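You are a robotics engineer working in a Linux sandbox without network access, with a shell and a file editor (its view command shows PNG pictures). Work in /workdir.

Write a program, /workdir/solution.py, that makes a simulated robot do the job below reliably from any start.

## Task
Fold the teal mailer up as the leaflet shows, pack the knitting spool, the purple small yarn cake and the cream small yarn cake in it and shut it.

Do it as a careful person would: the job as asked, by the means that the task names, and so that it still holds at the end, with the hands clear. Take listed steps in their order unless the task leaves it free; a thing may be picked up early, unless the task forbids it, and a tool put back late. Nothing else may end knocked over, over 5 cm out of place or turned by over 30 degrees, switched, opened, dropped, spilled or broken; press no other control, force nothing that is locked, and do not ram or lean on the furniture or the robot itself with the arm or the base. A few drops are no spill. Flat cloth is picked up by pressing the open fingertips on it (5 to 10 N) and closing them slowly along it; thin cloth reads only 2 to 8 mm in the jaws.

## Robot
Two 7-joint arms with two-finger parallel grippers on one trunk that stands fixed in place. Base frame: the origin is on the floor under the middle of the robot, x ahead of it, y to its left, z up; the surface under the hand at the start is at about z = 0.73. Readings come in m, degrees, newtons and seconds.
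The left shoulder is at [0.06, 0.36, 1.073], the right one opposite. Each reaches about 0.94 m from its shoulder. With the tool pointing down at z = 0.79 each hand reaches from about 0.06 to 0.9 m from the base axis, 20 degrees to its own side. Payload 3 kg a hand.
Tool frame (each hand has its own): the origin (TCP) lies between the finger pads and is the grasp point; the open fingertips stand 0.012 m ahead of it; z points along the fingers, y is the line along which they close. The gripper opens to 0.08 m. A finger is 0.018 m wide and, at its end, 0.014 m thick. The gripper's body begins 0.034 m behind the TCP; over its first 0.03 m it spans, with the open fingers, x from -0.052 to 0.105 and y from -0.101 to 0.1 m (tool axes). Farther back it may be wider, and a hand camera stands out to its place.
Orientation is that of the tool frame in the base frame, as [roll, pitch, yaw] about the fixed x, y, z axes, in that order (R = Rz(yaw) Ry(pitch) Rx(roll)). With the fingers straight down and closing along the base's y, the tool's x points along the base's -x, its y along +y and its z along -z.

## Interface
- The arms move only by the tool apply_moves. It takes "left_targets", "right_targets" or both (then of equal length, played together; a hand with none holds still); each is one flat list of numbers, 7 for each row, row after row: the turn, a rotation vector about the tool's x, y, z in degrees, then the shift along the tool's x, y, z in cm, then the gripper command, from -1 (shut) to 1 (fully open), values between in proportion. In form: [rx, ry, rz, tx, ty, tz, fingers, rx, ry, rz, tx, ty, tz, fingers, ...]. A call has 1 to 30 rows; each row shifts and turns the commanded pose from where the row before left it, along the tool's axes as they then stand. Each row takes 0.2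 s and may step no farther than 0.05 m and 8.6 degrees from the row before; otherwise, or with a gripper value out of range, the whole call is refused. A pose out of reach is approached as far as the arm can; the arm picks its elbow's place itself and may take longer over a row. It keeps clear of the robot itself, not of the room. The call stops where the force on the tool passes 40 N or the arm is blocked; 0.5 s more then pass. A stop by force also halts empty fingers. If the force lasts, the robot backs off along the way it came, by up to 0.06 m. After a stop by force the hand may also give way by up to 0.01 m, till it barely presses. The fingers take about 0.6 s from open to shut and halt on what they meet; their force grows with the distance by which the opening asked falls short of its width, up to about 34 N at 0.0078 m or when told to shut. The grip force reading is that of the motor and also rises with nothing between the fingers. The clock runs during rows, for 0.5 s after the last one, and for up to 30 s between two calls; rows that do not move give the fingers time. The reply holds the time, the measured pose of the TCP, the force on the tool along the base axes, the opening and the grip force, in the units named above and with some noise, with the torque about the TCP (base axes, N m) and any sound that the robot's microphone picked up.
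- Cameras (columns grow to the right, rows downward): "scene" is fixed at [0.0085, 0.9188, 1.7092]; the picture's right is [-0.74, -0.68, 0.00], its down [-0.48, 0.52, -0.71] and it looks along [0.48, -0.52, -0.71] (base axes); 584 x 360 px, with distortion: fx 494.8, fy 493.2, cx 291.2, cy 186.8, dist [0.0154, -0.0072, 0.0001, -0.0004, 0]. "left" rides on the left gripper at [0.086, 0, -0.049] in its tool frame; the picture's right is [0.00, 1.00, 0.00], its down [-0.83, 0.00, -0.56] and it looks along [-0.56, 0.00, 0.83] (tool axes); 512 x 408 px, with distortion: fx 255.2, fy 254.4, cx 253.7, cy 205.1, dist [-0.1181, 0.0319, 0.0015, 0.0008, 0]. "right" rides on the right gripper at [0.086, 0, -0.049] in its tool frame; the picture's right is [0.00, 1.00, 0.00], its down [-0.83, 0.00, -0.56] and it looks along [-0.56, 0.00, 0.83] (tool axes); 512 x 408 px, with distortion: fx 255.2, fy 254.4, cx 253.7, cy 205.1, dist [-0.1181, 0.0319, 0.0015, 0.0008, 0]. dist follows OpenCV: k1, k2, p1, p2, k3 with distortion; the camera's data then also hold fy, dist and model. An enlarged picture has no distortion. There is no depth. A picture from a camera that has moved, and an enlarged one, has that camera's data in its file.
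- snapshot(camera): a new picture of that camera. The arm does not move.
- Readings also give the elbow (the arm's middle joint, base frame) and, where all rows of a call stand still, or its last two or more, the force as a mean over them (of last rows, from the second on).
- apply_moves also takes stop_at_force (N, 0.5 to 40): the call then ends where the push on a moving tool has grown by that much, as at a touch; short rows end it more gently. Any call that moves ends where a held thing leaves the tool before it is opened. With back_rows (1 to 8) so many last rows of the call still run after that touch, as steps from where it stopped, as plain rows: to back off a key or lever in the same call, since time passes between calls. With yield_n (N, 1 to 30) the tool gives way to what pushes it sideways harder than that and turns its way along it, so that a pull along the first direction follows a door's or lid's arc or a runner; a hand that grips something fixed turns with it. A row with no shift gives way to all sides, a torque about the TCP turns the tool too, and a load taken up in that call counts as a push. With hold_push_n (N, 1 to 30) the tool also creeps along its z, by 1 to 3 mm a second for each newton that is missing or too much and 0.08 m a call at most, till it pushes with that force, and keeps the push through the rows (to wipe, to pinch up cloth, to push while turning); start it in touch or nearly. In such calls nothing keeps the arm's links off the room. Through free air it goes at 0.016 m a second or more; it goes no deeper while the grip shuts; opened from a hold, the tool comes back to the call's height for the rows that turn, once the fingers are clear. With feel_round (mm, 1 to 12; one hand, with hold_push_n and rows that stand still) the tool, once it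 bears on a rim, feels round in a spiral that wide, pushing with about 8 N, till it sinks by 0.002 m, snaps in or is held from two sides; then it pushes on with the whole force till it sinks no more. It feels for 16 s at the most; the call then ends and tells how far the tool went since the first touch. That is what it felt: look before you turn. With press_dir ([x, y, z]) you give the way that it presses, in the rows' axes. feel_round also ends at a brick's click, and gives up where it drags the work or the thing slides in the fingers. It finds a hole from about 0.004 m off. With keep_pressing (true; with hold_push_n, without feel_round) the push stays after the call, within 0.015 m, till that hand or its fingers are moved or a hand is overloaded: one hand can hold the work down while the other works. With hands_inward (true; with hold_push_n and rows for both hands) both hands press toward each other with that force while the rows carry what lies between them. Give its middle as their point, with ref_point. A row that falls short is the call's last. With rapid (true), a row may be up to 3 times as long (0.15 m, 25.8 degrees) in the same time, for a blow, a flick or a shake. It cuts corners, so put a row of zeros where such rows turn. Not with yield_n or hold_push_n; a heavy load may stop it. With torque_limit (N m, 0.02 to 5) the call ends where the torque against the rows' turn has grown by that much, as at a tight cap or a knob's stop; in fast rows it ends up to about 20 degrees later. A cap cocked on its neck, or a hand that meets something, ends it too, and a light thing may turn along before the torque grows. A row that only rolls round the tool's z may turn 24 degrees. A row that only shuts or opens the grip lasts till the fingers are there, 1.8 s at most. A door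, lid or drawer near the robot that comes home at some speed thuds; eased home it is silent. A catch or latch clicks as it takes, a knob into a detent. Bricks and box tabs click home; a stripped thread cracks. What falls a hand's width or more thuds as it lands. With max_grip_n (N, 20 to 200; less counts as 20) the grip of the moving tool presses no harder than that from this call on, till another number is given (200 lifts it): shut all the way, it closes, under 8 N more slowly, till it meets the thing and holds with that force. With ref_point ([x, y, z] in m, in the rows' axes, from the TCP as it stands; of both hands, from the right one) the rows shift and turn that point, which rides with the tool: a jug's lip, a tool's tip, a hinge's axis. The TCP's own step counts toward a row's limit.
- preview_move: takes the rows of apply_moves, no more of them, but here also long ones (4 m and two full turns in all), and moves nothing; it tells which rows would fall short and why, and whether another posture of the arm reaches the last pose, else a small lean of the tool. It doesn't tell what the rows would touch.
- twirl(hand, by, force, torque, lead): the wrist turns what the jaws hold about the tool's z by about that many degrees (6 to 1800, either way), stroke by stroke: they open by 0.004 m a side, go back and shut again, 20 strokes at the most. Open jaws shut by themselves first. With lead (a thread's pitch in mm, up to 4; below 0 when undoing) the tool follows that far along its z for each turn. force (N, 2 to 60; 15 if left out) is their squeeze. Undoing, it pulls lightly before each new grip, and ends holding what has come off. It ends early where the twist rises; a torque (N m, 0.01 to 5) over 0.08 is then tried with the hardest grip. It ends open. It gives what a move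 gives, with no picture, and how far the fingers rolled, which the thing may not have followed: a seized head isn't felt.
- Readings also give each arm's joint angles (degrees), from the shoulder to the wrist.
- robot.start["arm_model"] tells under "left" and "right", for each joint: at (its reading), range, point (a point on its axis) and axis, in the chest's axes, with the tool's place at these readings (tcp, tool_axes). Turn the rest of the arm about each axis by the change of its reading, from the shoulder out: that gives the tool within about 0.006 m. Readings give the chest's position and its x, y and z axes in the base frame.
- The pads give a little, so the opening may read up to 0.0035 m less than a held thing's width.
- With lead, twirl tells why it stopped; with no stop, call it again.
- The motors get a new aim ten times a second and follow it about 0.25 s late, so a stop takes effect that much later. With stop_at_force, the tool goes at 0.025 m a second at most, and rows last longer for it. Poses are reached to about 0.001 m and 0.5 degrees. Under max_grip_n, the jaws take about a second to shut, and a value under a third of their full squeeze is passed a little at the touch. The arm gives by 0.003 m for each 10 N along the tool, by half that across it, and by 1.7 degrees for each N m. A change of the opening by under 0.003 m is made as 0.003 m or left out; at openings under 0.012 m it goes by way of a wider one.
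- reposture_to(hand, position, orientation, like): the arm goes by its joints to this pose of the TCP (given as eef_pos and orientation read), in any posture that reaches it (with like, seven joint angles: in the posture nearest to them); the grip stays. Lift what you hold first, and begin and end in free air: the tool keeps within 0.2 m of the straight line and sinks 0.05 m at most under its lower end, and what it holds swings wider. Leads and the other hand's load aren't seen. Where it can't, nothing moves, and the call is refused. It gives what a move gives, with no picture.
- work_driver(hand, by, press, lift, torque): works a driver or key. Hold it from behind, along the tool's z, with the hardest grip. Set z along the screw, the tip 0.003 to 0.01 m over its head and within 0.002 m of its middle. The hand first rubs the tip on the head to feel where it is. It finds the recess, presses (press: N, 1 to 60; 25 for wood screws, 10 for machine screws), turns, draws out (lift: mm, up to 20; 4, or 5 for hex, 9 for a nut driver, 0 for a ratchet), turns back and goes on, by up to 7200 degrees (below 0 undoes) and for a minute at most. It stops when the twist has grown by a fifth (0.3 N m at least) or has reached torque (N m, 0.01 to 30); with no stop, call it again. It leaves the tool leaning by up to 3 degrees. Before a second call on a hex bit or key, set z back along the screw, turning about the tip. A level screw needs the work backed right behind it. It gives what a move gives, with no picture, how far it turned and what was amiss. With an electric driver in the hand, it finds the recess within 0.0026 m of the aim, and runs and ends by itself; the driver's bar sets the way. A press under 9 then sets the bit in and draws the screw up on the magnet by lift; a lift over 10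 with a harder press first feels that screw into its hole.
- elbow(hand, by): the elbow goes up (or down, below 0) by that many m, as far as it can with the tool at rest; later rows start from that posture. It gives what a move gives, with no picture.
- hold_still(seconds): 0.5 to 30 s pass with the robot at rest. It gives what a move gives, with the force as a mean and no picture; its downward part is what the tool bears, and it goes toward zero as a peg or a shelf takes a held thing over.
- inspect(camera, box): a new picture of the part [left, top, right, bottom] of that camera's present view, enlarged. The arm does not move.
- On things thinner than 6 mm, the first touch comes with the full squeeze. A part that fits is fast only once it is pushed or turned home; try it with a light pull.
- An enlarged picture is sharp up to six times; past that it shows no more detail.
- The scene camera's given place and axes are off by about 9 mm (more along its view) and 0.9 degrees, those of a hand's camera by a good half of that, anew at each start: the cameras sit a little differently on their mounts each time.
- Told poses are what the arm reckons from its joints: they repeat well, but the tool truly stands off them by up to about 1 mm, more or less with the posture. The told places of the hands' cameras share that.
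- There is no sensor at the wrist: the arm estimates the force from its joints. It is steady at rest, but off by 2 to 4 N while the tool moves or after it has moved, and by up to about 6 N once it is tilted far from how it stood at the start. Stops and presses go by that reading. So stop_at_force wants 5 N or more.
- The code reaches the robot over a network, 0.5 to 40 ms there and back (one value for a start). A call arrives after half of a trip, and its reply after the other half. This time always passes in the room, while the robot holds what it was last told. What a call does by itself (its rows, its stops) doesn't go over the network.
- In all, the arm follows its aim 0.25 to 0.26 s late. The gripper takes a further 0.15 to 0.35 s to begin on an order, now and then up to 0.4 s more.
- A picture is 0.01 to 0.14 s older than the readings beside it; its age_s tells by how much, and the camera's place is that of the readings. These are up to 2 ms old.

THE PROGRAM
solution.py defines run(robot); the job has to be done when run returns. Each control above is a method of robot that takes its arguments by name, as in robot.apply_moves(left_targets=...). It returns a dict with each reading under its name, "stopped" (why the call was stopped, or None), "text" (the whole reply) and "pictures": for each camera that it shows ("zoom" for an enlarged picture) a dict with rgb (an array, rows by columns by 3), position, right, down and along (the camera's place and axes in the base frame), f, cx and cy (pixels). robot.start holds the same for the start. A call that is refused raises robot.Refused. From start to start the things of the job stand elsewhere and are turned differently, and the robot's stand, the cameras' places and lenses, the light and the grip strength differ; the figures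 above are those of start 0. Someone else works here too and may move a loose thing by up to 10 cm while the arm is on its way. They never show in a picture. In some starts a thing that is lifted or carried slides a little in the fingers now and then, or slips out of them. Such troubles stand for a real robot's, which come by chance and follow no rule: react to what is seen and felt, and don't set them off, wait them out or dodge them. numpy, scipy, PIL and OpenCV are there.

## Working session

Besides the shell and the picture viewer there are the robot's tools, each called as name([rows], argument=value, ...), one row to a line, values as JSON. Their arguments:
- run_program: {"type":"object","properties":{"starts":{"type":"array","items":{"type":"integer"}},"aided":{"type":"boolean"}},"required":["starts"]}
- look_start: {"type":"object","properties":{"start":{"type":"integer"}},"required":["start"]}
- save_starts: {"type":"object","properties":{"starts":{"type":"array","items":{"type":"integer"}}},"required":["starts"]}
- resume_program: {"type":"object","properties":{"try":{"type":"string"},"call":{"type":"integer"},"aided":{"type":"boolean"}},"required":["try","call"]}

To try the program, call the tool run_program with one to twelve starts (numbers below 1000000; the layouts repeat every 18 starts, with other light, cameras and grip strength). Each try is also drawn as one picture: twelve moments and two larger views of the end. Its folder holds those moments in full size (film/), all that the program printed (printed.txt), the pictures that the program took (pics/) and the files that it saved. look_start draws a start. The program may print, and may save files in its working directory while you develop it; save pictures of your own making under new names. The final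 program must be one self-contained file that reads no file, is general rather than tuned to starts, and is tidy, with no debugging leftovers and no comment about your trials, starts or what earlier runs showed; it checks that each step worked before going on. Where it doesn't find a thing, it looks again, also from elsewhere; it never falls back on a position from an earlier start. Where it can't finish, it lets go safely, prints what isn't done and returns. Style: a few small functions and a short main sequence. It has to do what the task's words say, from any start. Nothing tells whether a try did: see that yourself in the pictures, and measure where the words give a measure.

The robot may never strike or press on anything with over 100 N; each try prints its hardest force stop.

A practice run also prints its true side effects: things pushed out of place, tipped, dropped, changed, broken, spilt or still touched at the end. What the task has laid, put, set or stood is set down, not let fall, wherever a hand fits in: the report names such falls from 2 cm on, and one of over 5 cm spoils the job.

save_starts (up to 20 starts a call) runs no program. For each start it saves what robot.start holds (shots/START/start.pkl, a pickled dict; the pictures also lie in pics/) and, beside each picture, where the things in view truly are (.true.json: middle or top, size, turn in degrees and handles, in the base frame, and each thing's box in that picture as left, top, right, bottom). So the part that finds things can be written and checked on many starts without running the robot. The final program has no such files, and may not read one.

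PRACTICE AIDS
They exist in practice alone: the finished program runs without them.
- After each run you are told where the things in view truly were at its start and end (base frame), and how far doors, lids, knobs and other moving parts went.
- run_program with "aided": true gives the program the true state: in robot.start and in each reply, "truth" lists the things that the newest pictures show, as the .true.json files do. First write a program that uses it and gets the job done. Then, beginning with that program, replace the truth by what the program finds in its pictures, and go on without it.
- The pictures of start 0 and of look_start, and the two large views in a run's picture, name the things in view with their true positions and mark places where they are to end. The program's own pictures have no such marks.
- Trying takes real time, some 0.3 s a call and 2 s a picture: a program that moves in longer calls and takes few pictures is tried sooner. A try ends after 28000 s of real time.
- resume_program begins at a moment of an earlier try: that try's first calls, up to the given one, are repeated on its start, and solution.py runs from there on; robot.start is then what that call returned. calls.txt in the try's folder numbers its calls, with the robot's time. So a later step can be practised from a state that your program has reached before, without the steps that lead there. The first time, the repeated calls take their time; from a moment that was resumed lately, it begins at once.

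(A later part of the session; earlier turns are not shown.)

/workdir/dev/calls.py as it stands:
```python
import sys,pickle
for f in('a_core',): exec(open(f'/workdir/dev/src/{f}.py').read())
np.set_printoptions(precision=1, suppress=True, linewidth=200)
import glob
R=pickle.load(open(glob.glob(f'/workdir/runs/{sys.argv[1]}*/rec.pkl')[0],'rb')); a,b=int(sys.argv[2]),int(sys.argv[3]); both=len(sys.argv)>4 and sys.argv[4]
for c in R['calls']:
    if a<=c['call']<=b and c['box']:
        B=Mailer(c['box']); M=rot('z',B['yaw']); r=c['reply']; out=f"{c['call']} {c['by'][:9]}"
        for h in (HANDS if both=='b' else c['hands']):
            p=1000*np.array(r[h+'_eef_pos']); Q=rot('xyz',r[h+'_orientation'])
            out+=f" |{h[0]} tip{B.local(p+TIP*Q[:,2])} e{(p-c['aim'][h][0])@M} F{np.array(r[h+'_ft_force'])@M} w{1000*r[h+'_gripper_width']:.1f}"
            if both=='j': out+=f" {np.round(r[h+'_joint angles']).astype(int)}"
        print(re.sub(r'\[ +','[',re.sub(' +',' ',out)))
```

```bash
cd /workdir; python dev/calls.py 050 45 54 b; python dev/calls.py 050 86 88 b;  python dev/calls.py 050 102 111 b; python dev/calls.py 050 126 131 b; python dev/calls.py 050 143 164 b; python dev/calls.py 050 48 48 j; cat runs/023_start0/printed.txt | cut -c1-150 | head -20
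```

```text
45 hold_down |l tip[-29.6 28.9 22.2] e[0.4 -0. 1.1] F[-0.1 -0. 1.9] w79.9 |r tip[89.4 -77.6 247.1] e[1. -0.3 0.1] F[0.6 0.9 0.1] w79.9
46 hold_down |l tip[-29.9 28.5 13.6] e[0.1 -0.5 0.5] F[-1.8 0.6 1.3] w79.9 |r tip[89.4 -77.5 247.1] e[1. -0.2 0.1] F[0.6 0.9 0.1] w79.9
47 hold_down |l tip[-29.7 28.5 8.4] e[0.3 -0.4 4.3] F[-3. -1.6 9.1] w79.9 |r tip[89.4 -77.6 247.2] e[1. -0.3 0.2] F[0.8 0.9 0.3] w79.9
48 press |l tip[-29.6 28.6 8.2] e[0.4 -0.3 7.5] F[-6.1 -4.3 21.9] w79.9 |r tip[89.5 -78.1 247.3] e[1.1 -0.8 0.3] F[0.8 1. 0.2] w79.9
49 prise |l tip[-29.6 28.6 8.2] e[0.4 -0.3 7.5] F[-6.1 -4.3 22.1] w79.9 |r tip[39. -174.1 7.5] e[1. -1.2 0.2] F[-0. 0.4 1.3] w79.9
50 prise |l tip[-29.6 28.6 8.2] e[0.4 -0.3 7.5] F[-5.9 -3.8 21.5] w79.9 |r tip[39.2 -168.5 -0.2] e[1.2 -0.5 0.8] F[0.4 -0.7 1.8] w79.9
51 prise |l tip[-29. 30.2 8.2] e[1. 1.3 7.5] F[-4.6 -1.4 19.7] w79.9 |r tip[39.5 -162. -0.1] e[1.5 -3.5 0.9] F[3.6 -12.3 7.7] w78.3
52 prise |l tip[-28.8 31. 8.5] e[0. 0. 0.] F[-1.7 0.6 2.8] w79.9 |r tip[39.9 -161.6 -0.2] e[0. 0. 0.] F[3.1 -2.6 10.5] w79.9
53 back_off |l tip[-28.9 31. 8.5] e[-0.1 -0. 0. ] F[-1.1 -0.1 1.3] w79.9 |r tip[39.8 -161.5 -0.2] e[-0.1 0.1 0. ] F[1. 0.4 1.2] w79.9
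54 back_off |l tip[-29. 31.1 8.5] e[-0.2 0.1 0. ] F[-1.7 0.1 1.1] w79.9 |r tip[39.9 -162.3 59.7] e[-0. -0.4 -0.1] F[1.2 1.6 0. ] w79.9
86 prise |l tip[-29.5 28.7 8.4] e[0.5 -0.1 6. ] F[-5.2 -3.1 20.4] w79.8 |r tip[38.2 -168.2 0. ] e[0.2 -0.3 1. ] F[-0.8 0.1 2.7] w79.8
87 prise |l tip[-29.5 30.8 8.7] e[0. 0. 0.] F[-3.6 1.2 4.2] w79.8 |r tip[37.9 -163. -0.1] e[0. 0. 0.] F[0. -0.6 1.6] w79.8
88 back_off |l tip[-29.5 30.8 8.6] e[0. 0. -0.1] F[-3.2 1.3 3.5] w79.9 |r tip[37.9 -163.3 0. ] e[0. -0.3 0.1] F[-0.2 0.6 -0.1] w79.9
102 prise |l tip[-29.8 28.9 8.2] e[0.2 0.1 5.9] F[-5.4 -4.8 19.8] w79.9 |r tip[38.3 -174. 7. ] e[0.3 -1. -0.3] F[-0.2 2. 0.6] w79.9
103 prise |l tip[-29.8 28.9 8.2] e[0.2 0.1 5.9] F[-5.6 -4.8 20.1] w79.9 |r tip[37.7 -168.7 -0.2] e[-0.3 -0.7 0.8] F[0.2 1.3 0.6] w79.9
104 prise |l tip[-29.4 31.2 8.4] e[0.5 2.4 6.1] F[-5.5 -0.1 15.8] w79.9 |r tip[38.3 -161.2 0. ] e[0.3 -2.7 1. ] F[2.1 -8.9 6.7] w78.5
105 prise |l tip[-29.4 32.8 8.4] e[0.5 3.9 6.1] F[-2.5 3.7 17.1] w79.9 |r tip[38.9 -129.5 47.6] e[0.9 -1.5 1.6] F[3. -7. 5.4] w79.0
106 prise |l tip[-29.4 32.6 8.4] e[0.5 3.7 6.1] F[-2.5 3.3 16.8] w79.9 |r tip[38.5 -179.6 29.1] e[0.5 -0.2 -0.5] F[1.6 1.8 0.7] w79.9
107 front_wal |l tip[-29.4 32.6 8.4] e[0.5 3.7 6.1] F[-2.8 2.5 18.4] w79.9 |r tip[38.1 -171.9 23.4] e[0.1 -0.4 0.1] F[0.4 1.9 -0.3] w79.9
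108 front_wal |l tip[-29.4 32.6 8.4] e[0.5 3.7 6.1] F[-2.2 3.2 17.2] w79.9 |r tip[37.4 -69.9 30. ] e[-0.6 0.1 4.8] F[0.5 -4.8 9.5] w79.1
110 front_wal |l tip[-29.4 32.5 8.4] e[0.6 3.6 6.1] F[-2.3 3. 17.6] w79.9 |r tip[38.7 -191.2 150.7] e[0.7 -0.8 -0.6] F[0.4 0.7 1.3] w79.9
111 let_go |l tip[-29.7 30.7 8.5] e[0.2 1.8 2.7] F[-1.9 3. 8.4] w79.9 |r tip[37.7 -190.5 150.9] e[-0.3 -0.1 -0.4] F[-0.2 0.1 0.3] w79.9
126 prise |l tip[-10.3 292.2 8.1] e[-0.3 0.2 0.8] F[-0.4 0.3 -0.4] w0.0 |r tip[18.1 88.5 7.3] e[-0.3 0.6 10.8] F[1.7 -6.3 18.4] w44.0
127 prise |l tip[-10.1 287.8 0.1] e[-0.1 0.7 1.1] F[-3.4 3.3 4.7] w0.0 |r tip[18.1 88.5 7.3] e[-0.3 0.6 10.8] F[1.5 -6.2 18. ] w44.0
128 prise |l tip[-10.6 283.6 0.7] e[-0.6 5. 1.7] F[-0.1 13. 0.2] w0.0 |r tip[17.9 88.4 7.3] e[-0.4 0.5 10.8] F[1.7 -7.7 18.7] w44.0
129 prise |l tip[-10.7 239.2 109.9] e[-0.8 4.5 5. ] F[1.2 11. 5.4] w0.0 |r tip[17.9 88.3 7.3] e[-0.5 0.4 10.8] F[1.4 -6.6 18. ] w44.0
130 prise |l tip[-9.5 298.5 46. ] e[0.5 -0. 0.8] F[-2.1 -1. 0.9] w0.0 |r tip[17.9 88.4 7.3] e[-0.4 0.5 10.8] F[1.5 -6.7 18.6] w44.0
131 let_go |l tip[-9.7 298.8 45.9] e[0.3 0.2 0.7] F[-2. -0.9 1. ] w0.0 |r tip[17.9 88.5 7.4] e[-0.5 0.5 7.4] F[0.7 -3.8 11.9] w44.0
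143 press |l tip[-119.9 106.9 247.2] e[-0. 0.3 0.2] F[0.1 -0.6 -0.7] w79.9 |r tip[177.2 0.9 4.9] e[0. 0.9 8.5] F[-0.7 -4.2 17.3] w78.1
144 press |l tip[-119.9 106.8 247.2] e[-0.1 0.3 0.2] F[0.1 -0.6 -0.7] w79.9 |r tip[177.2 0.9 4.9] e[0. 0.9 9.3] F[-0.8 -5.4 19.7] w78.1
145 raise_lid |l tip[24.6 302.4 46.6] e[-0.4 -0.2 0.3] F[-1. 1.4 1.1] w0.0 |r tip[177.2 1.1 4.9] e[0.1 1.1 9.3] F[-0.9 -4. 18.6] w78.0
146 raise_lid |l tip[25. 300.1 29.5] e[-0. -0.6 0.6] F[-1.5 -0.5 0.6] w0.0 |r tip[177.2 1.2 4.9] e[0.1 1.1 9.3] F[-0.9 -5.4 20.5] w78.0
147 raise_lid |l tip[23.5 276.9 25.4] e[-1.5 3.8 1.4] F[-2.1 8.2 1.1] w0.0 |r tip[177.3 1. 4.9] e[0.2 1.1 9.3] F[-0.3 -4.5 19.1] w78.0
148 raise_lid |l tip[24.9 -1.3 192.1] e[-0.1 -0.2 -0. ] F[-0.7 2.6 2.8] w0.0 |r tip[177.4 1.1 4.9] e[0.2 1.1 9.3] F[-0.3 -4.1 19.2] w78.1
149 raise_lid |l tip[24.7 263.1 233.3] e[-0.3 -0.4 -0. ] F[-0.1 0.2 -1. ] w0.0 |r tip[177.5 1.2 4.9] e[0.3 1.2 9.3] F[-0.2 -3.8 19. ] w78.1
150 look |l tip[-119.7 106.7 246.7] e[0.2 -0.3 -0.3] F[-1.3 1.4 -1.5] w79.7 |r tip[177.4 1.5 5. ] e[0.3 1.5 9.4] F[0.2 -3. 19.4] w78.0
153 raise_lid |l tip[24.7 261. 146.3] e[-0.4 1. 0.3] F[-1.3 0.8 -1.8] w0.0 |r tip[177.6 -0.1 5. ] e[0.4 1.5 9.4] F[-0. -3.2 19.4] w78.0
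154 raise_lid |l tip[24.5 258.7 128.2] e[-0.6 0.2 0.4] F[-1.8 2. 0.5] w0.0 |r tip[177.6 -0.1 5. ] e[0.4 1.5 9.4] F[0.2 -3.2 19.4] w78.0
155 raise_lid |l tip[24.7 238. 112.9] e[-0.3 1.9 1.8] F[-0.2 2.7 4.8] w0.0 |r tip[177.6 -0.1 5. ] e[0.4 1.5 9.4] F[0. -3. 18.5] w78.0
156 raise_lid |l tip[24.7 -6.5 190.6] e[-0.3 0. 0.4] F[0. 2.6 0. ] w0.0 |r tip[177.5 -0. 5. ] e[0.4 1.6 9.4] F[0.4 -2.7 18.6] w78.0
157 raise_lid |l tip[24.3 264.4 234.1] e[-0.7 0.9 0.8] F[-0.1 -0.2 -0.3] w0.0 |r tip[177.5 -0. 5. ] e[0.4 1.6 9.4] F[0.4 -2.3 18.1] w78.0
158 look |l tip[-119.2 107.5 246.9] e[0.1 -0.5 -0.1] F[1.2 1.8 -0.7] w79.8 |r tip[177.6 0.1 5. ] e[0.4 1.6 9.4] F[1.7 -2.2 17.8] w78.0
161 back_wall |l tip[2.5 153.8 48.8] e[2.1 6.9 8.8] F[0.8 11.7 15.4] w0.0 |r tip[177.8 -0.2 5. ] e[0.5 1.6 9.4] F[1. -1.6 18.1] w78.0
162 back_wall |l tip[0.1 57.8 50.1] e[0. 0. 0.] F[-0.7 1.6 0.5] w0.7 |r tip[182.4 -3.5 4. ] e[5. -1.3 8.4] F[1.5 1.5 0. ] w79.9
163 back_off |l tip[-0. 59.1 51. ] e[-0.1 1.4 0.8] F[0.2 0.6 0.7] w21.0 |r tip[182.3 -3. 3.8] e[4.9 -0.8 8.2] F[2.2 1.1 3.8] w79.9
164 back_off |l tip[-4.8 85.8 105.1] e[0.4 1.4 1.4] F[1.5 -1. 0.8] w21.0 |r tip[182.4 -2.9 3.8] e[5. -0.8 8.2] F[2.3 1.1 4. ] w79.9
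48 press |l tip[-29.6 28.6 8.2] e[0.4 -0.3 7.5] F[-6.1 -4.3 21.9] w79.9 [26 36 -17 123 45 62 12]
>> pre t 78.7 ([0.521, 0.192, 0.733], -47.0, 0) fw=82.9 lid=6.4 rbe=1.1 row=-1.3 F [-1.2  2.9  1. ] [ 0.4 -4.4 17.3] w 0.0 79.9
[-0.5  1.5  0.4]
>> 20 t 80.2 ([0.521, 0.192, 0.732], -47.0, 0) fw=82.9 lid=19.4 rbe=1.1 tf=1.4 F [-1.1  4.1 -0.2] [ 0.7 -2.9 15.6] w 0.0 79.9
[-0.7  0.7 -0.2]
>> 40 t 81.9 ([0.52, 0.192, 0.732], -47.0, 0) bw=17.3 fw=82.9 lid=28.7 rbe=1.1 row=-1.3 tf=3.4 F [-2.2  3.3 -1.5] [ 0.8 -3.7 16.8] w 0.0 79.9
[-1.2  0.3 -0.5]
>> 60 t 83.5 ([0.52, 0.192, 0.732], -47.0, 0) bw=35.3 fw=82.9 lid=31.3 rbe=1.1 tf=3.8 F [-0.5  2.2 -0.9] [ 0.5 -3.4 16.1] w 0.0 79.9
[-0.7  0.1 -0.4]
>> 80 t 85.1 ([0.521, 0.192, 0.732], -47.0, 0) bw=54.2 fw=82.9 lid=32.9 rbe=1.1 row=-1.7 tf=3.8 F [-0.5  1.3 -1.1] [ 0.3 -2.7 16.1] w 0.0 79.9
[-1.4  0.4  0.1]
>> 100 t 87.4 ([0.521, 0.192, 0.732], -47.0, 0) bw=78.1 fw=82.9 lid=30.0 rbe=1.1 tf=3.7 F [-0.2  0.6  0.8] [ 0.5 -3.7 16.9] w 0.0 79.9
[-1.4  0.5 -0.5]
>> rel t 89.5 ([0.521, 0.192, 0.732], -47.0, 0) bw=34.5 fw=82.9 lid=14.2 rbe=1.1 tf=1.4 F [-1.9  0.4  0.2] [ 0.5 -3.9 17. ] w 0.0 79.9
>> behind t 94.5 ([0.521, 0.192, 0.732], -47.0, 0) bw=42.9 lid=15.4 rbe=1.1 tf=1.4 F [-2.5  1.9 -0.8] [ 0.5 -2.9 16. ] w 0.0 79.9
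>> over t 105.3 ([0.519, 0.19, 0.731], -47.0, 0) bw=145.2 fw=82.8 lbe=-20.3 lid=14.7 rbe=-20.3 F [-2.6  6.6  6.1] [ 1.  -3.4 16.3] w 0.0 79.9
[-0.9  2.7  2.6]
>> released t 109.5 ([0.519, 0.191, 0.732], -47.0, 0) bw=85.6 lbe=-7.0 lid=14.6 rbe=-7.0 tf=1.4 F [-2.4  0.7  0.4] [ 1.  -2.7 16. ] w 0.0 79.9
>> end t 113.8 ([0.519, 0.191, 0.731], -47.0, 0) bw=85.5 fw=82.8 lid=14.6 rbe=-7.0 tf=1.4 F [-1.5 -0.3 -0.8] [ 1.5  0.8 -0.6] w 0.0 79.9
```

```bash
cd /workdir; ls; ls dev dev/src; cat dev/src/a_core.py
```

```text
__pycache__
dev
pics
runs
shots
solution.py
start0
v
dev:
aid.py
calls.py
core.py
dry.py
dry2.py
e1.py
e10.py
e2.py
e3.py
e4.py
e5.py
e6.py
e7.py
e8.py
e9.py
e9b.py
geo.py
layouts.py
lib0.py
mk.py
mk.sh
ops.py
ops_043.py
r1.py
r2.py
rect.py
see.py
sim.py
src
t0.py
t1.py
t2.py
t3.py
tap.py
v1.py
v2.py
v3.py
v4.py
v5.py

dev/src:
a_core.py
b_see.py
c_ops.py
"""Fold the teal mailer, pack the spool and the two yarn cakes in it, and shut it.

Lengths are in mm and angles in degrees. The hand cameras follow the mailer by fitting a hinged model
of its panels to its teal silhouette; every step is checked that way and repeated where it fell short.
Card springs back, so each crease is bent well past the angle that it is to keep.
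"""
import re

import cv2
import numpy as np
from scipy.optimize import least_squares
from scipy.spatial.transform import Rotation as Rot

HANDS = ('left', 'right')
TABLE = 730.0   # height of the table top
TIP = 12.4      # the fingertips, ahead of the TCP
FINGER = 14.0   # thickness of a fingertip
SKIN = 1.3      # half the thickness of the card
PLACE = ('x', 'y', 'yaw')


class Trouble(Exception):
    pass


# ---------------------------------------------------------------- the arms

def rot(axis, degrees):
    return Rot.from_euler(axis, degrees, degrees=True).as_matrix()


def cs(degrees):
    return np.array([np.cos(np.radians(degrees)), np.sin(np.radians(degrees))])


def bearing(vector):
    return np.degrees(np.arctan2(vector[1], vector[0]))


def attitude(camera, lean=0.0, toward=0.0):
    """Fingers down, the camera on the side `camera`, the wrist leaning toward the side `toward`."""
    swing = Rot.from_rotvec(np.append(cs(toward + 90), 0) * lean, degrees=True).as_matrix()
    return swing @ rot('z', camera) @ np.diag([1.0, -1.0, -1.0])


def split(hand, R):
    """An attitude as lean vector and heading, the heading within the wrist's range."""
    axis = np.cross([0, 0, -1], R[:, 2])
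    swing = axis / max(np.linalg.norm(axis), 1e-12) * bearing((-R[2, 2], np.linalg.norm(axis)))
    heading = bearing(Rot.from_rotvec(-swing, degrees=True).apply(R[:, 0]))
    low = -60 if hand == 'left' else 60
    return np.append(swing[:2], (heading - low) % 360 + low)


def rows_between(a, b, n):
    """The n rows of apply_moves that lead from a to b, each given as position, split attitude and opening."""
    way = np.linspace(a, b, n + 1)
    R = Rot.from_rotvec(way[:, 3:6] * [1, 1, 0], degrees=True) * Rot.from_matrix([attitude(h) for h in way[:, 5]])
    return np.column_stack([(R[:-1].inv() * R[1:]).as_rotvec(degrees=True),
                            R[:-1].inv().apply(np.diff(way[:, :3], axis=0)) / 10,
                            np.clip(way[1:, 6] / 40 - 1, -1, 1)])


class Rig:
    """Both arms. A way point is (TCP position, attitude, opening)."""

    def __init__(self, robot):
        self.robot, self.reply = robot, robot.start
        self.aim = {h: (*self.pose(h), 80) for h in HANDS}
        self.mounts = {h: np.zeros(6) for h in HANDS}
        self.holder, self.clicks = None, 0

    def pose(self, hand):
        return 1000 * np.array(self.reply[hand + '_eef_pos']), rot('xyz', self.reply[hand + '_orientation'])

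    def width(self, hand):
        return 1000 * self.reply[hand + '_gripper_width']

    def load(self, hand):
        return self.reply[hand + '_ft_force'][2]

    def view(self, hand):
        return View(self.robot.snapshot(camera=hand)['pictures'][hand], self.mounts[hand])

    def call(self, control, **arguments):
        try:
            self.reply = getattr(self.robot, control)(**arguments)
        except self.robot.Refused as why:
            raise Trouble(why)
        self.clicks += sum(line.count('click') for line in re.findall('^heard.*', self.reply['text'], re.M))

    def wait(self, seconds):
        self.call('hold_still', seconds=seconds)

    def go(self, **ways):
        """Move through free air and end on the exact poses: rows are relative, so their errors add up."""
        self.move(**ways)
        for hand in ways:
            p, R, _ = self.aim[hand]
            self.call('reposture_to', hand=hand, position=(p / 1000).tolist(), like=list(self.reply[hand + '_joint angles']),
                      orientation=Rot.from_matrix(R).as_euler('xyz', degrees=True).tolist())

    def plan(self, ways, step, turn):
        """For each hand the way points cut into rows, and for each row the leg that it is on."""
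        points = {h: [np.r_[p, split(h, R), w] for p, R, w in [self.aim[h]] + way] for h, way in ways.items()}
        rows, legs = {h: [] for h in ways}, []
        for leg, ends in enumerate(zip(*(zip(p, p[1:]) for p in points.values()))):
            fine = np.vstack([rows_between(a, b, 8) for a, b in ends])
            turns, shifts = np.linalg.norm(fine[:, :6].reshape(-1, 2, 3), axis=2).max(0) * [8, 80]
            n = max(1, int(np.ceil(max(turns / turn, shifts / step) - 1e-6)))
            legs += [leg] * n
            for h, (a, b) in zip(ways, ends):
                rows[h].extend(rows_between(a, b, n))
        return rows, legs

    def move(self, step=45.0, turn=8.0, loose=0, **ways):
        """Go through the way points; `loose` times the move goes on after card has slid off a finger."""
        options = {k: ways.pop(k) for k in list(ways) if k not in HANDS}
        ways = {h: w if isinstance(w, list) else [w] for h, w in ways.items()}
        ways = {h: w + w[-1:] * (max(map(len, ways.values())) - len(w)) for h, w in ways.items()}
        rows, legs = self.plan(ways, step, turn)
        for k in range(0, len(legs), 30):
            targets = {h + '_targets': np.ravel(r[k:k + 30]).tolist() for h, r in rows.items()}
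            self.call('apply_moves', **targets, **options)
            why = self.reply['stopped'] or ''.join(re.findall('.*out of reach.*', self.reply['text']))
            if why:
                row = re.search(r'row (\d+)', why)
                row = min(k + int(row[1]) - 1 if row else k, len(legs) - 1)
                for h in HANDS:
                    if h in ways or h in why:
                        self.aim[h] = (*self.pose(h), 40 * (rows[h][row][6] + 1) if h in ways else self.aim[h][2])
                if loose and 'left the tool' in why:
                    return self.move(step, turn, loose - 1, **{h: w[legs[row]:] for h, w in ways.items()}, **options)
                raise Trouble(why)
        self.aim.update({h: w[-1] for h, w in ways.items()})

    def lift(self, hand, height, **options):
        p, R, w = self.aim[hand]
        self.move(**{hand: (p + [0, 0, height], R, w)}, **options)

    def jaws(self, hand, width, rows=4):
        self.move(loose=3, **{hand: [(*self.aim[hand][:2], width)] * rows})

    def press(self, hand, newtons, unloaded):
        """Go down or up till the hand bears on what is under it with that force."""
        for _ in range(4):
            missing = newtons - (self.load(hand) - unloaded)
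            if abs(missing) < 2.5:
                break
            self.lift(hand, -np.clip(missing / 3.5, -4, 4), step=3, loose=3)


# ---------------------------------------------------------------- the mailer

def blank():
    """The mailer's panels: the panel that each hangs on, a point of its crease, the way it points, its outline."""
    def both(half):
        return half + [(-u, v) for u, v in half[::-1]]
    panels = {'base': (None, (0, 0), 0, both([(93.4, -56.5), (93.4, 56.5)])),
              'front': ('base', (0, -56.5), -90, both([(4, -100.5), (12, -111), (90.5, -111), (90.5, -56.5)])),
              'back': ('base', (0, 56.5), 90, both([(90.5, 56.5), (90.5, 111.5)])),
              'lid': ('back', (0, 111.5), 90, both([(82, 111.5), (82, 221.2)])),
              'tuck': ('lid', (0, 221.2), 90, both([(76.8, 221.2), (76.8, 252), (71.5, 264), (58, 270)]))}
    ear = [(90, 59.5), (139, 59.5), (142, 62.5), (142, 93.5), (117, 107.3), (90, 109)]
    wing = [(81.9, 113), (99, 121.5), (114, 137.5), (127.6, 160), (127.6, 199), (81.9, 215)]
    for s in (1, -1):
        for name, parent, crease, outline in (
                ('front ear', 'front', 90, [(u, -v) for u, v in ear]),
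                ('back ear', 'back', 90, ear),
                ('outer', 'base', 93.4, [(93.4, -58), (148.3, -58), (148.3, 58), (93.4, 58)]),
                ('ridge', ('outer', s), 148.3, [(148.3, -53), (155, -53), (155, 53), (148.3, 53)]),
                ('inner', ('ridge', s), 155, [(155, -53), (208, -50.2), (208, 50.2), (155, 53)]),
                ('wing', 'lid', 81.9, wing)):
            panels[name, s] = (parent, (s * crease, 0), 90 - 90 * s, [(s * u, v) for u, v in outline])
    return panels


PANELS = blank()


class Mailer(dict):
    """The mailer's x, y and yaw and each panel's fold angle.

    In its own frame u points to its right (side s = 1; left is s = -1), v toward the lid and z up."""

    def changed(self, figures):
        return Mailer({**self, **dict(figures)})

    def world(self, point):
        return rot('z', self['yaw']) @ point + [self['x'], self['y'], TABLE]

    def local(self, point):
        return (point - self.world([0, 0, 0])) @ rot('z', self['yaw'])

    def at(self, point, R, width, tool=(0, 0, TIP)):
        """The way point that puts the tool's point `tool` at `point`."""
        R = rot('z', self['yaw']) @ R
        return self.world(point) - R @ tool, R, width

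    def frames(self):
        """Each panel's place in the base frame, as a matrix on its points (u, v, w, 1)."""
        frames = {}
        for name, (parent, crease, out, _) in PANELS.items():
            T = np.eye(4)
            if parent:
                T[:3, :3] = cv2.Rodrigues(np.append(cs(out - 90), 0) * np.radians(self[name]))[0]
                T[:3, 3] = (np.eye(3) - T[:3, :3]) @ [*crease, 0]
            else:
                T[:3] = np.column_stack([rot('z', self['yaw']), [self['x'], self['y'], TABLE + SKIN]])
            frames[name] = frames[parent] @ T if parent else T
        return frames
```

```bash
cd /workdir; cat dev/src/b_see.py
```

```text
# ---------------------------------------------------------------- seeing

def sample(image, pixels):
    return cv2.remap(image, *np.moveaxis(np.float32(pixels), -1, 0), cv2.INTER_LINEAR)


def spots(frames, rows):
    """The places of points that are given as rows (panel number, u, v, w, 1, ...)."""
    return np.einsum('nij,nj->ni', np.array(list(frames.values()))[np.int32(rows[:, 0]), :3], rows[:, 1:5])


class View:
    """A hand camera's picture, straightened, white-balanced and black where the open fingers are."""

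    def __init__(self, picture, mount):
        self.K = np.array([[picture['f'], 0, picture['cx']], [0, picture['fy'], picture['cy']], [0, 0, 1]])
        self.told = 1000 * np.array(picture['position']), np.column_stack([picture[k] for k in ('right', 'down', 'along')])
        self.remount(mount)
        rgb = cv2.undistort(np.float32(picture['rgb']), self.K, np.float64(picture['dist']))
        down, right = np.indices(rgb.shape[:2]) - self.K[1::-1, 2, None, None]
        self.clear = np.float32((down < 60) | (np.abs(right) < 78))
        grey = rgb[(rgb.min(2) > 0.68 * rgb.max(2)) & (rgb.max(2) > 40) & (rgb.max(2) < 245)]
        self.rgb = rgb * np.median(grey[:, 1:2] / grey, axis=0) * self.clear[..., None]
        r, g, b = cv2.split(cv2.GaussianBlur(self.rgb, (0, 0), 0.8))
        self.teal = np.float32((r < 0.62 * g - 1) & (b > 0.6 * g) & (b < 1.6 * g))
        self.green = self.rgb[..., 1] - self.rgb[..., 0]

    def remount(self, mount):
        """Shift and turn the camera from its told place."""
        place, axes = self.told
        self.place, self.axes = place + axes @ mount[:3], axes @ cv2.Rodrigues(np.radians(mount[3:]))[0]

    def pixels(self, points):
        seen = (points - self.place) @ self.axes @ self.K.T
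        return seen[..., :2] / np.maximum(seen[..., 2:], 10)

    def point(self, pixel, height):
        ray = self.axes @ np.linalg.solve(self.K, [*pixel, 1])
        return self.place + ray * (TABLE + height - self.place[2]) / ray[2]

    def above(self, corner, size, height):
        """The picture laid out on a level plane: a row for each mm of x and a column for each mm of y."""
        x, y = np.mgrid[:size[0], :size[1]]
        return sample(self.rgb, self.pixels(np.dstack([x + corner[0], y + corner[1], 0 * x + TABLE + height])))

    def faces(self, frames):
        """For each panel the corners (u, v, w, 1) of the face that is turned to the camera, and their pixels."""
        for name, T in frames.items():
            face = np.array([(u, v, SKIN * np.sign(T[:3, 2] @ (self.place - T[:3, 3])), 1) for u, v in PANELS[name][3]])
            yield face, self.pixels(face @ T[:3].T)

    def silhouette(self, frames):
        mask = np.zeros(self.teal.shape, np.uint8)
        for _, corners in self.faces(frames):
            cv2.fillPoly(mask, [np.int32(16 * corners)], 1, shift=4)
        return cv2.morphologyEx(mask, cv2.MORPH_CLOSE, np.ones((3, 3), np.uint8))

    def cover(self, frames):
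        """How many more teal pixels than others the mailer would cover."""
        covered = self.silhouette(frames) > 0
        return 2 * self.teal[covered].sum() - self.clear[covered].sum()

    def rim(self, frames, window):
        """Points of the silhouette's edge with their normals, the nearest teal edges along those, and how far off."""
        rows = []
        for i, (face, corners) in enumerate(self.faces(frames)):
            sense = np.sign(cv2.contourArea(np.float32(corners), True))
            for a, b, side in zip(face, np.roll(face, -1, 0), np.roll(corners, -1, 0) - corners):
                length = np.linalg.norm(side)
                for p in np.linspace(a, b, int(min(length, 400) / 4) + 2)[1:-1]:
                    rows.append([i, *p, *(sense * side[::-1] * [1, -1] / length)])
        rows = np.reshape(rows, (-1, 7))
        at, normal = self.pixels(spots(frames, rows)), rows[:, 5:]

        def along(image, t):
            return sample(image, at[:, None] + t[..., None] * normal[:, None])
        keep = along(self.clear * (1 - self.silhouette(frames)), np.array([2.0, 4.0])).min(1) > 0.9
        t = np.arange(-window - 2.5, window + 3)
        keep &= along(self.clear, t).min(1) > 0.9
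        teal = along(self.teal, t) > 0.5
        edge = teal[:, :-3] & teal[:, 1:-2] & ~teal[:, 2:-1] & ~teal[:, 3:]
        near = (t[1:-2] + 0.5)[np.argmin(np.abs(t[1:-2] + 0.5) + 99 * ~edge, 1)]
        green = along(self.green, near[:, None] + np.arange(-3, 2.1, 0.5))
        share = np.clip((green - green[:, -1:]) / np.maximum(green[:, :1] - green[:, -1:], 1), 0, 1)
        off = np.where(edge.any(1), near - 3.25 + 0.5 * share.sum(1), np.nan)
        return rows[keep], (at + off[:, None] * normal)[keep], off[keep]


def cover(views, box):
    frames = box.frames()
    return sum(view.cover(frames) for view in views)


def search(views, box, free):
    """Step the free figures till the model covers the teal in the views best."""
    best = cover(views, box)
    for step in (32, 16, 8, 4, 2):
        for _ in range(8):
            before = best
            for name in free:
                for sign in (1, -1) if name in PLACE else (1, -1, -2, -3):
                    trial = box.changed({name: box[name] + sign * step * (0.5 if name == 'yaw' else 1)})
                    score = cover(views, trial) if name in PLACE or -25 < trial[name] < 115 else best
                    if score > best + 25:
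                        box, best = trial, score
            if best == before:
                break
    return box


def refine(views, box, free, cameras=()):
    """Fit the model to the teal edges; `cameras` lists the views of each camera whose mount is fitted too.

    Gives the model, the share of its edge that matches, and the mounts."""
    start = np.r_[[box[name] for name in free], np.zeros(6 * len(cameras))]
    doubt = np.r_[np.full(len(free), 6.0), [5, 5, 5, 0.5, 0.5, 0.5] * len(cameras)]

    def frames_at(x):
        for group, mount in zip(cameras, x[len(free):].reshape(-1, 6)):
            for view in group:
                view.remount(mount)
        return box.changed(zip(free, x)).frames()

    def misfit(x):
        frames = frames_at(x)
        return np.concatenate([(x - start) / doubt] + [
            ((view.pixels(spots(frames, rows)) - edge) * rows[:, 5:]).sum(1)[np.isfinite(off)]
            for view, (rows, edge, off) in zip(views, rims)])
    x = start
    for window in (10, 6, 3, 2):
        rims = [view.rim(frames_at(x), window) for view in views]
        x = least_squares(misfit, x, loss='cauchy', f_scale=window / 4, max_nfev=8).x
    off = np.concatenate([view.rim(frames_at(x), 2)[2] for view in views])
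    return box.changed(zip(free, x)), np.sum(np.abs(off) < 1.5) / max(len(off), 100), x[len(free):].reshape(-1, 6)


def locate(views, box):
    """The model moved to the largest patch of teal, in the turn that suits it best."""
    count, _, stats, middles = cv2.connectedComponentsWithStats(np.uint8(views[0].teal))
    if count < 2:
        return box
    middle = views[0].point(middles[1 + np.argmax(stats[1:, 4])], 3)[:2]
    tries = [box.changed(zip(PLACE, (*middle - 50 * cs(yaw + 90), yaw))) for yaw in range(-240, 120, 15)]
    tries = sorted(tries, key=lambda b: cover(views, b))[-4:]
    return max((search(views, b, PLACE) for b in tries), key=lambda b: cover(views, b))


def table_edge(view):
    """The x of the table's near edge: the wooden floor shows before it."""
    r, g, b = np.moveaxis(view.above((250, -400), (400, 900), 0), -1, 0)
    wood = np.sum(r > 1.25 * b + 5, 1) / (np.sum(r > 0.7 * g + 5, 1) + 200)
    return 250 + np.argmax(np.convolve(wood, [-1] * 10 + [1] * 10, 'same')[:-12])


def disc(diameter):
    kernel = cv2.getStructuringElement(cv2.MORPH_ELLIPSE, (diameter, diameter))
    return np.float32(kernel) / kernel.sum()


def find_cake(image, yarn):
    """The middle of the round patch of yarn, or None."""
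    fill, around = (cv2.filter2D(np.float32(yarn), -1, disc(d), borderType=cv2.BORDER_CONSTANT) for d in (57, 81))
    best = np.unravel_index(np.argmax(cv2.GaussianBlur(fill - around, (0, 0), 2)), fill.shape)
    return (np.array(best), None) if fill[best] > 0.45 else None


def find_purple(image):
    r, g, b = cv2.split(cv2.GaussianBlur(image, (0, 0), 1.5))
    return find_cake(image, (b > 1.35 * g + 2) & (r > g))


def find_cream(image):
    """Cream yarn has much the colour of the table, but shows its strands."""
    r, g, b = cv2.split(cv2.GaussianBlur(image, (0, 0), 1.5))
    light = np.log(image[..., 1] + 15)
    strands = np.abs(cv2.GaussianBlur(light, (0, 0), 0.7) - cv2.GaussianBlur(light, (0, 0), 1.8))
    strands = cv2.medianBlur(np.uint8(np.clip(1000 * strands, 0, 255)), 9)
    pale = (r > 0.93 * g) & (r < 1.25 * g) & (b > 0.62 * r) & (b < 1.05 * g) & (g > 12)
    return find_cake(image, pale & (strands > 1.5 * np.median(strands[g > 8]) + 3))


def find_spool(image):
    """The spool's middle and the way that its pegs point, or None."""
    r, g, b = cv2.split(cv2.GaussianBlur(image, (0, 0), 1))
    red = np.uint8((r * b > 1.3 * g * g + 10) & (r > 1.15 * b) & (r > 1.2 * g) | (r > 2.6 * g + 3) & (r > 2 * b))
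    red = cv2.morphologyEx(cv2.morphologyEx(red, cv2.MORPH_CLOSE, np.uint8(disc(5) > 0)), cv2.MORPH_OPEN, np.uint8(disc(13) > 0))
    for contour in cv2.findContours(red.T.copy(), cv2.RETR_EXTERNAL, cv2.CHAIN_APPROX_NONE)[0]:
        middle, sides, angle = cv2.minAreaRect(contour)
        if 64 < max(sides) < 105 and 27 < min(sides) < 54 and cv2.contourArea(contour) > 0.78 * np.prod(sides):
            def stripes(a):
                patch = middle + np.mgrid[41:53, -13:14].T @ [cs(a), cs(a + 90)]
                return np.abs(np.diff(np.log(sample(image[..., 2], patch[..., ::-1]) + 15), axis=0)).mean()
            angle += 90 * (sides[1] > sides[0])
            angle = max((angle, angle + 180), key=stripes)
            return middle + 9.5 * cs(angle), angle
    return None
```

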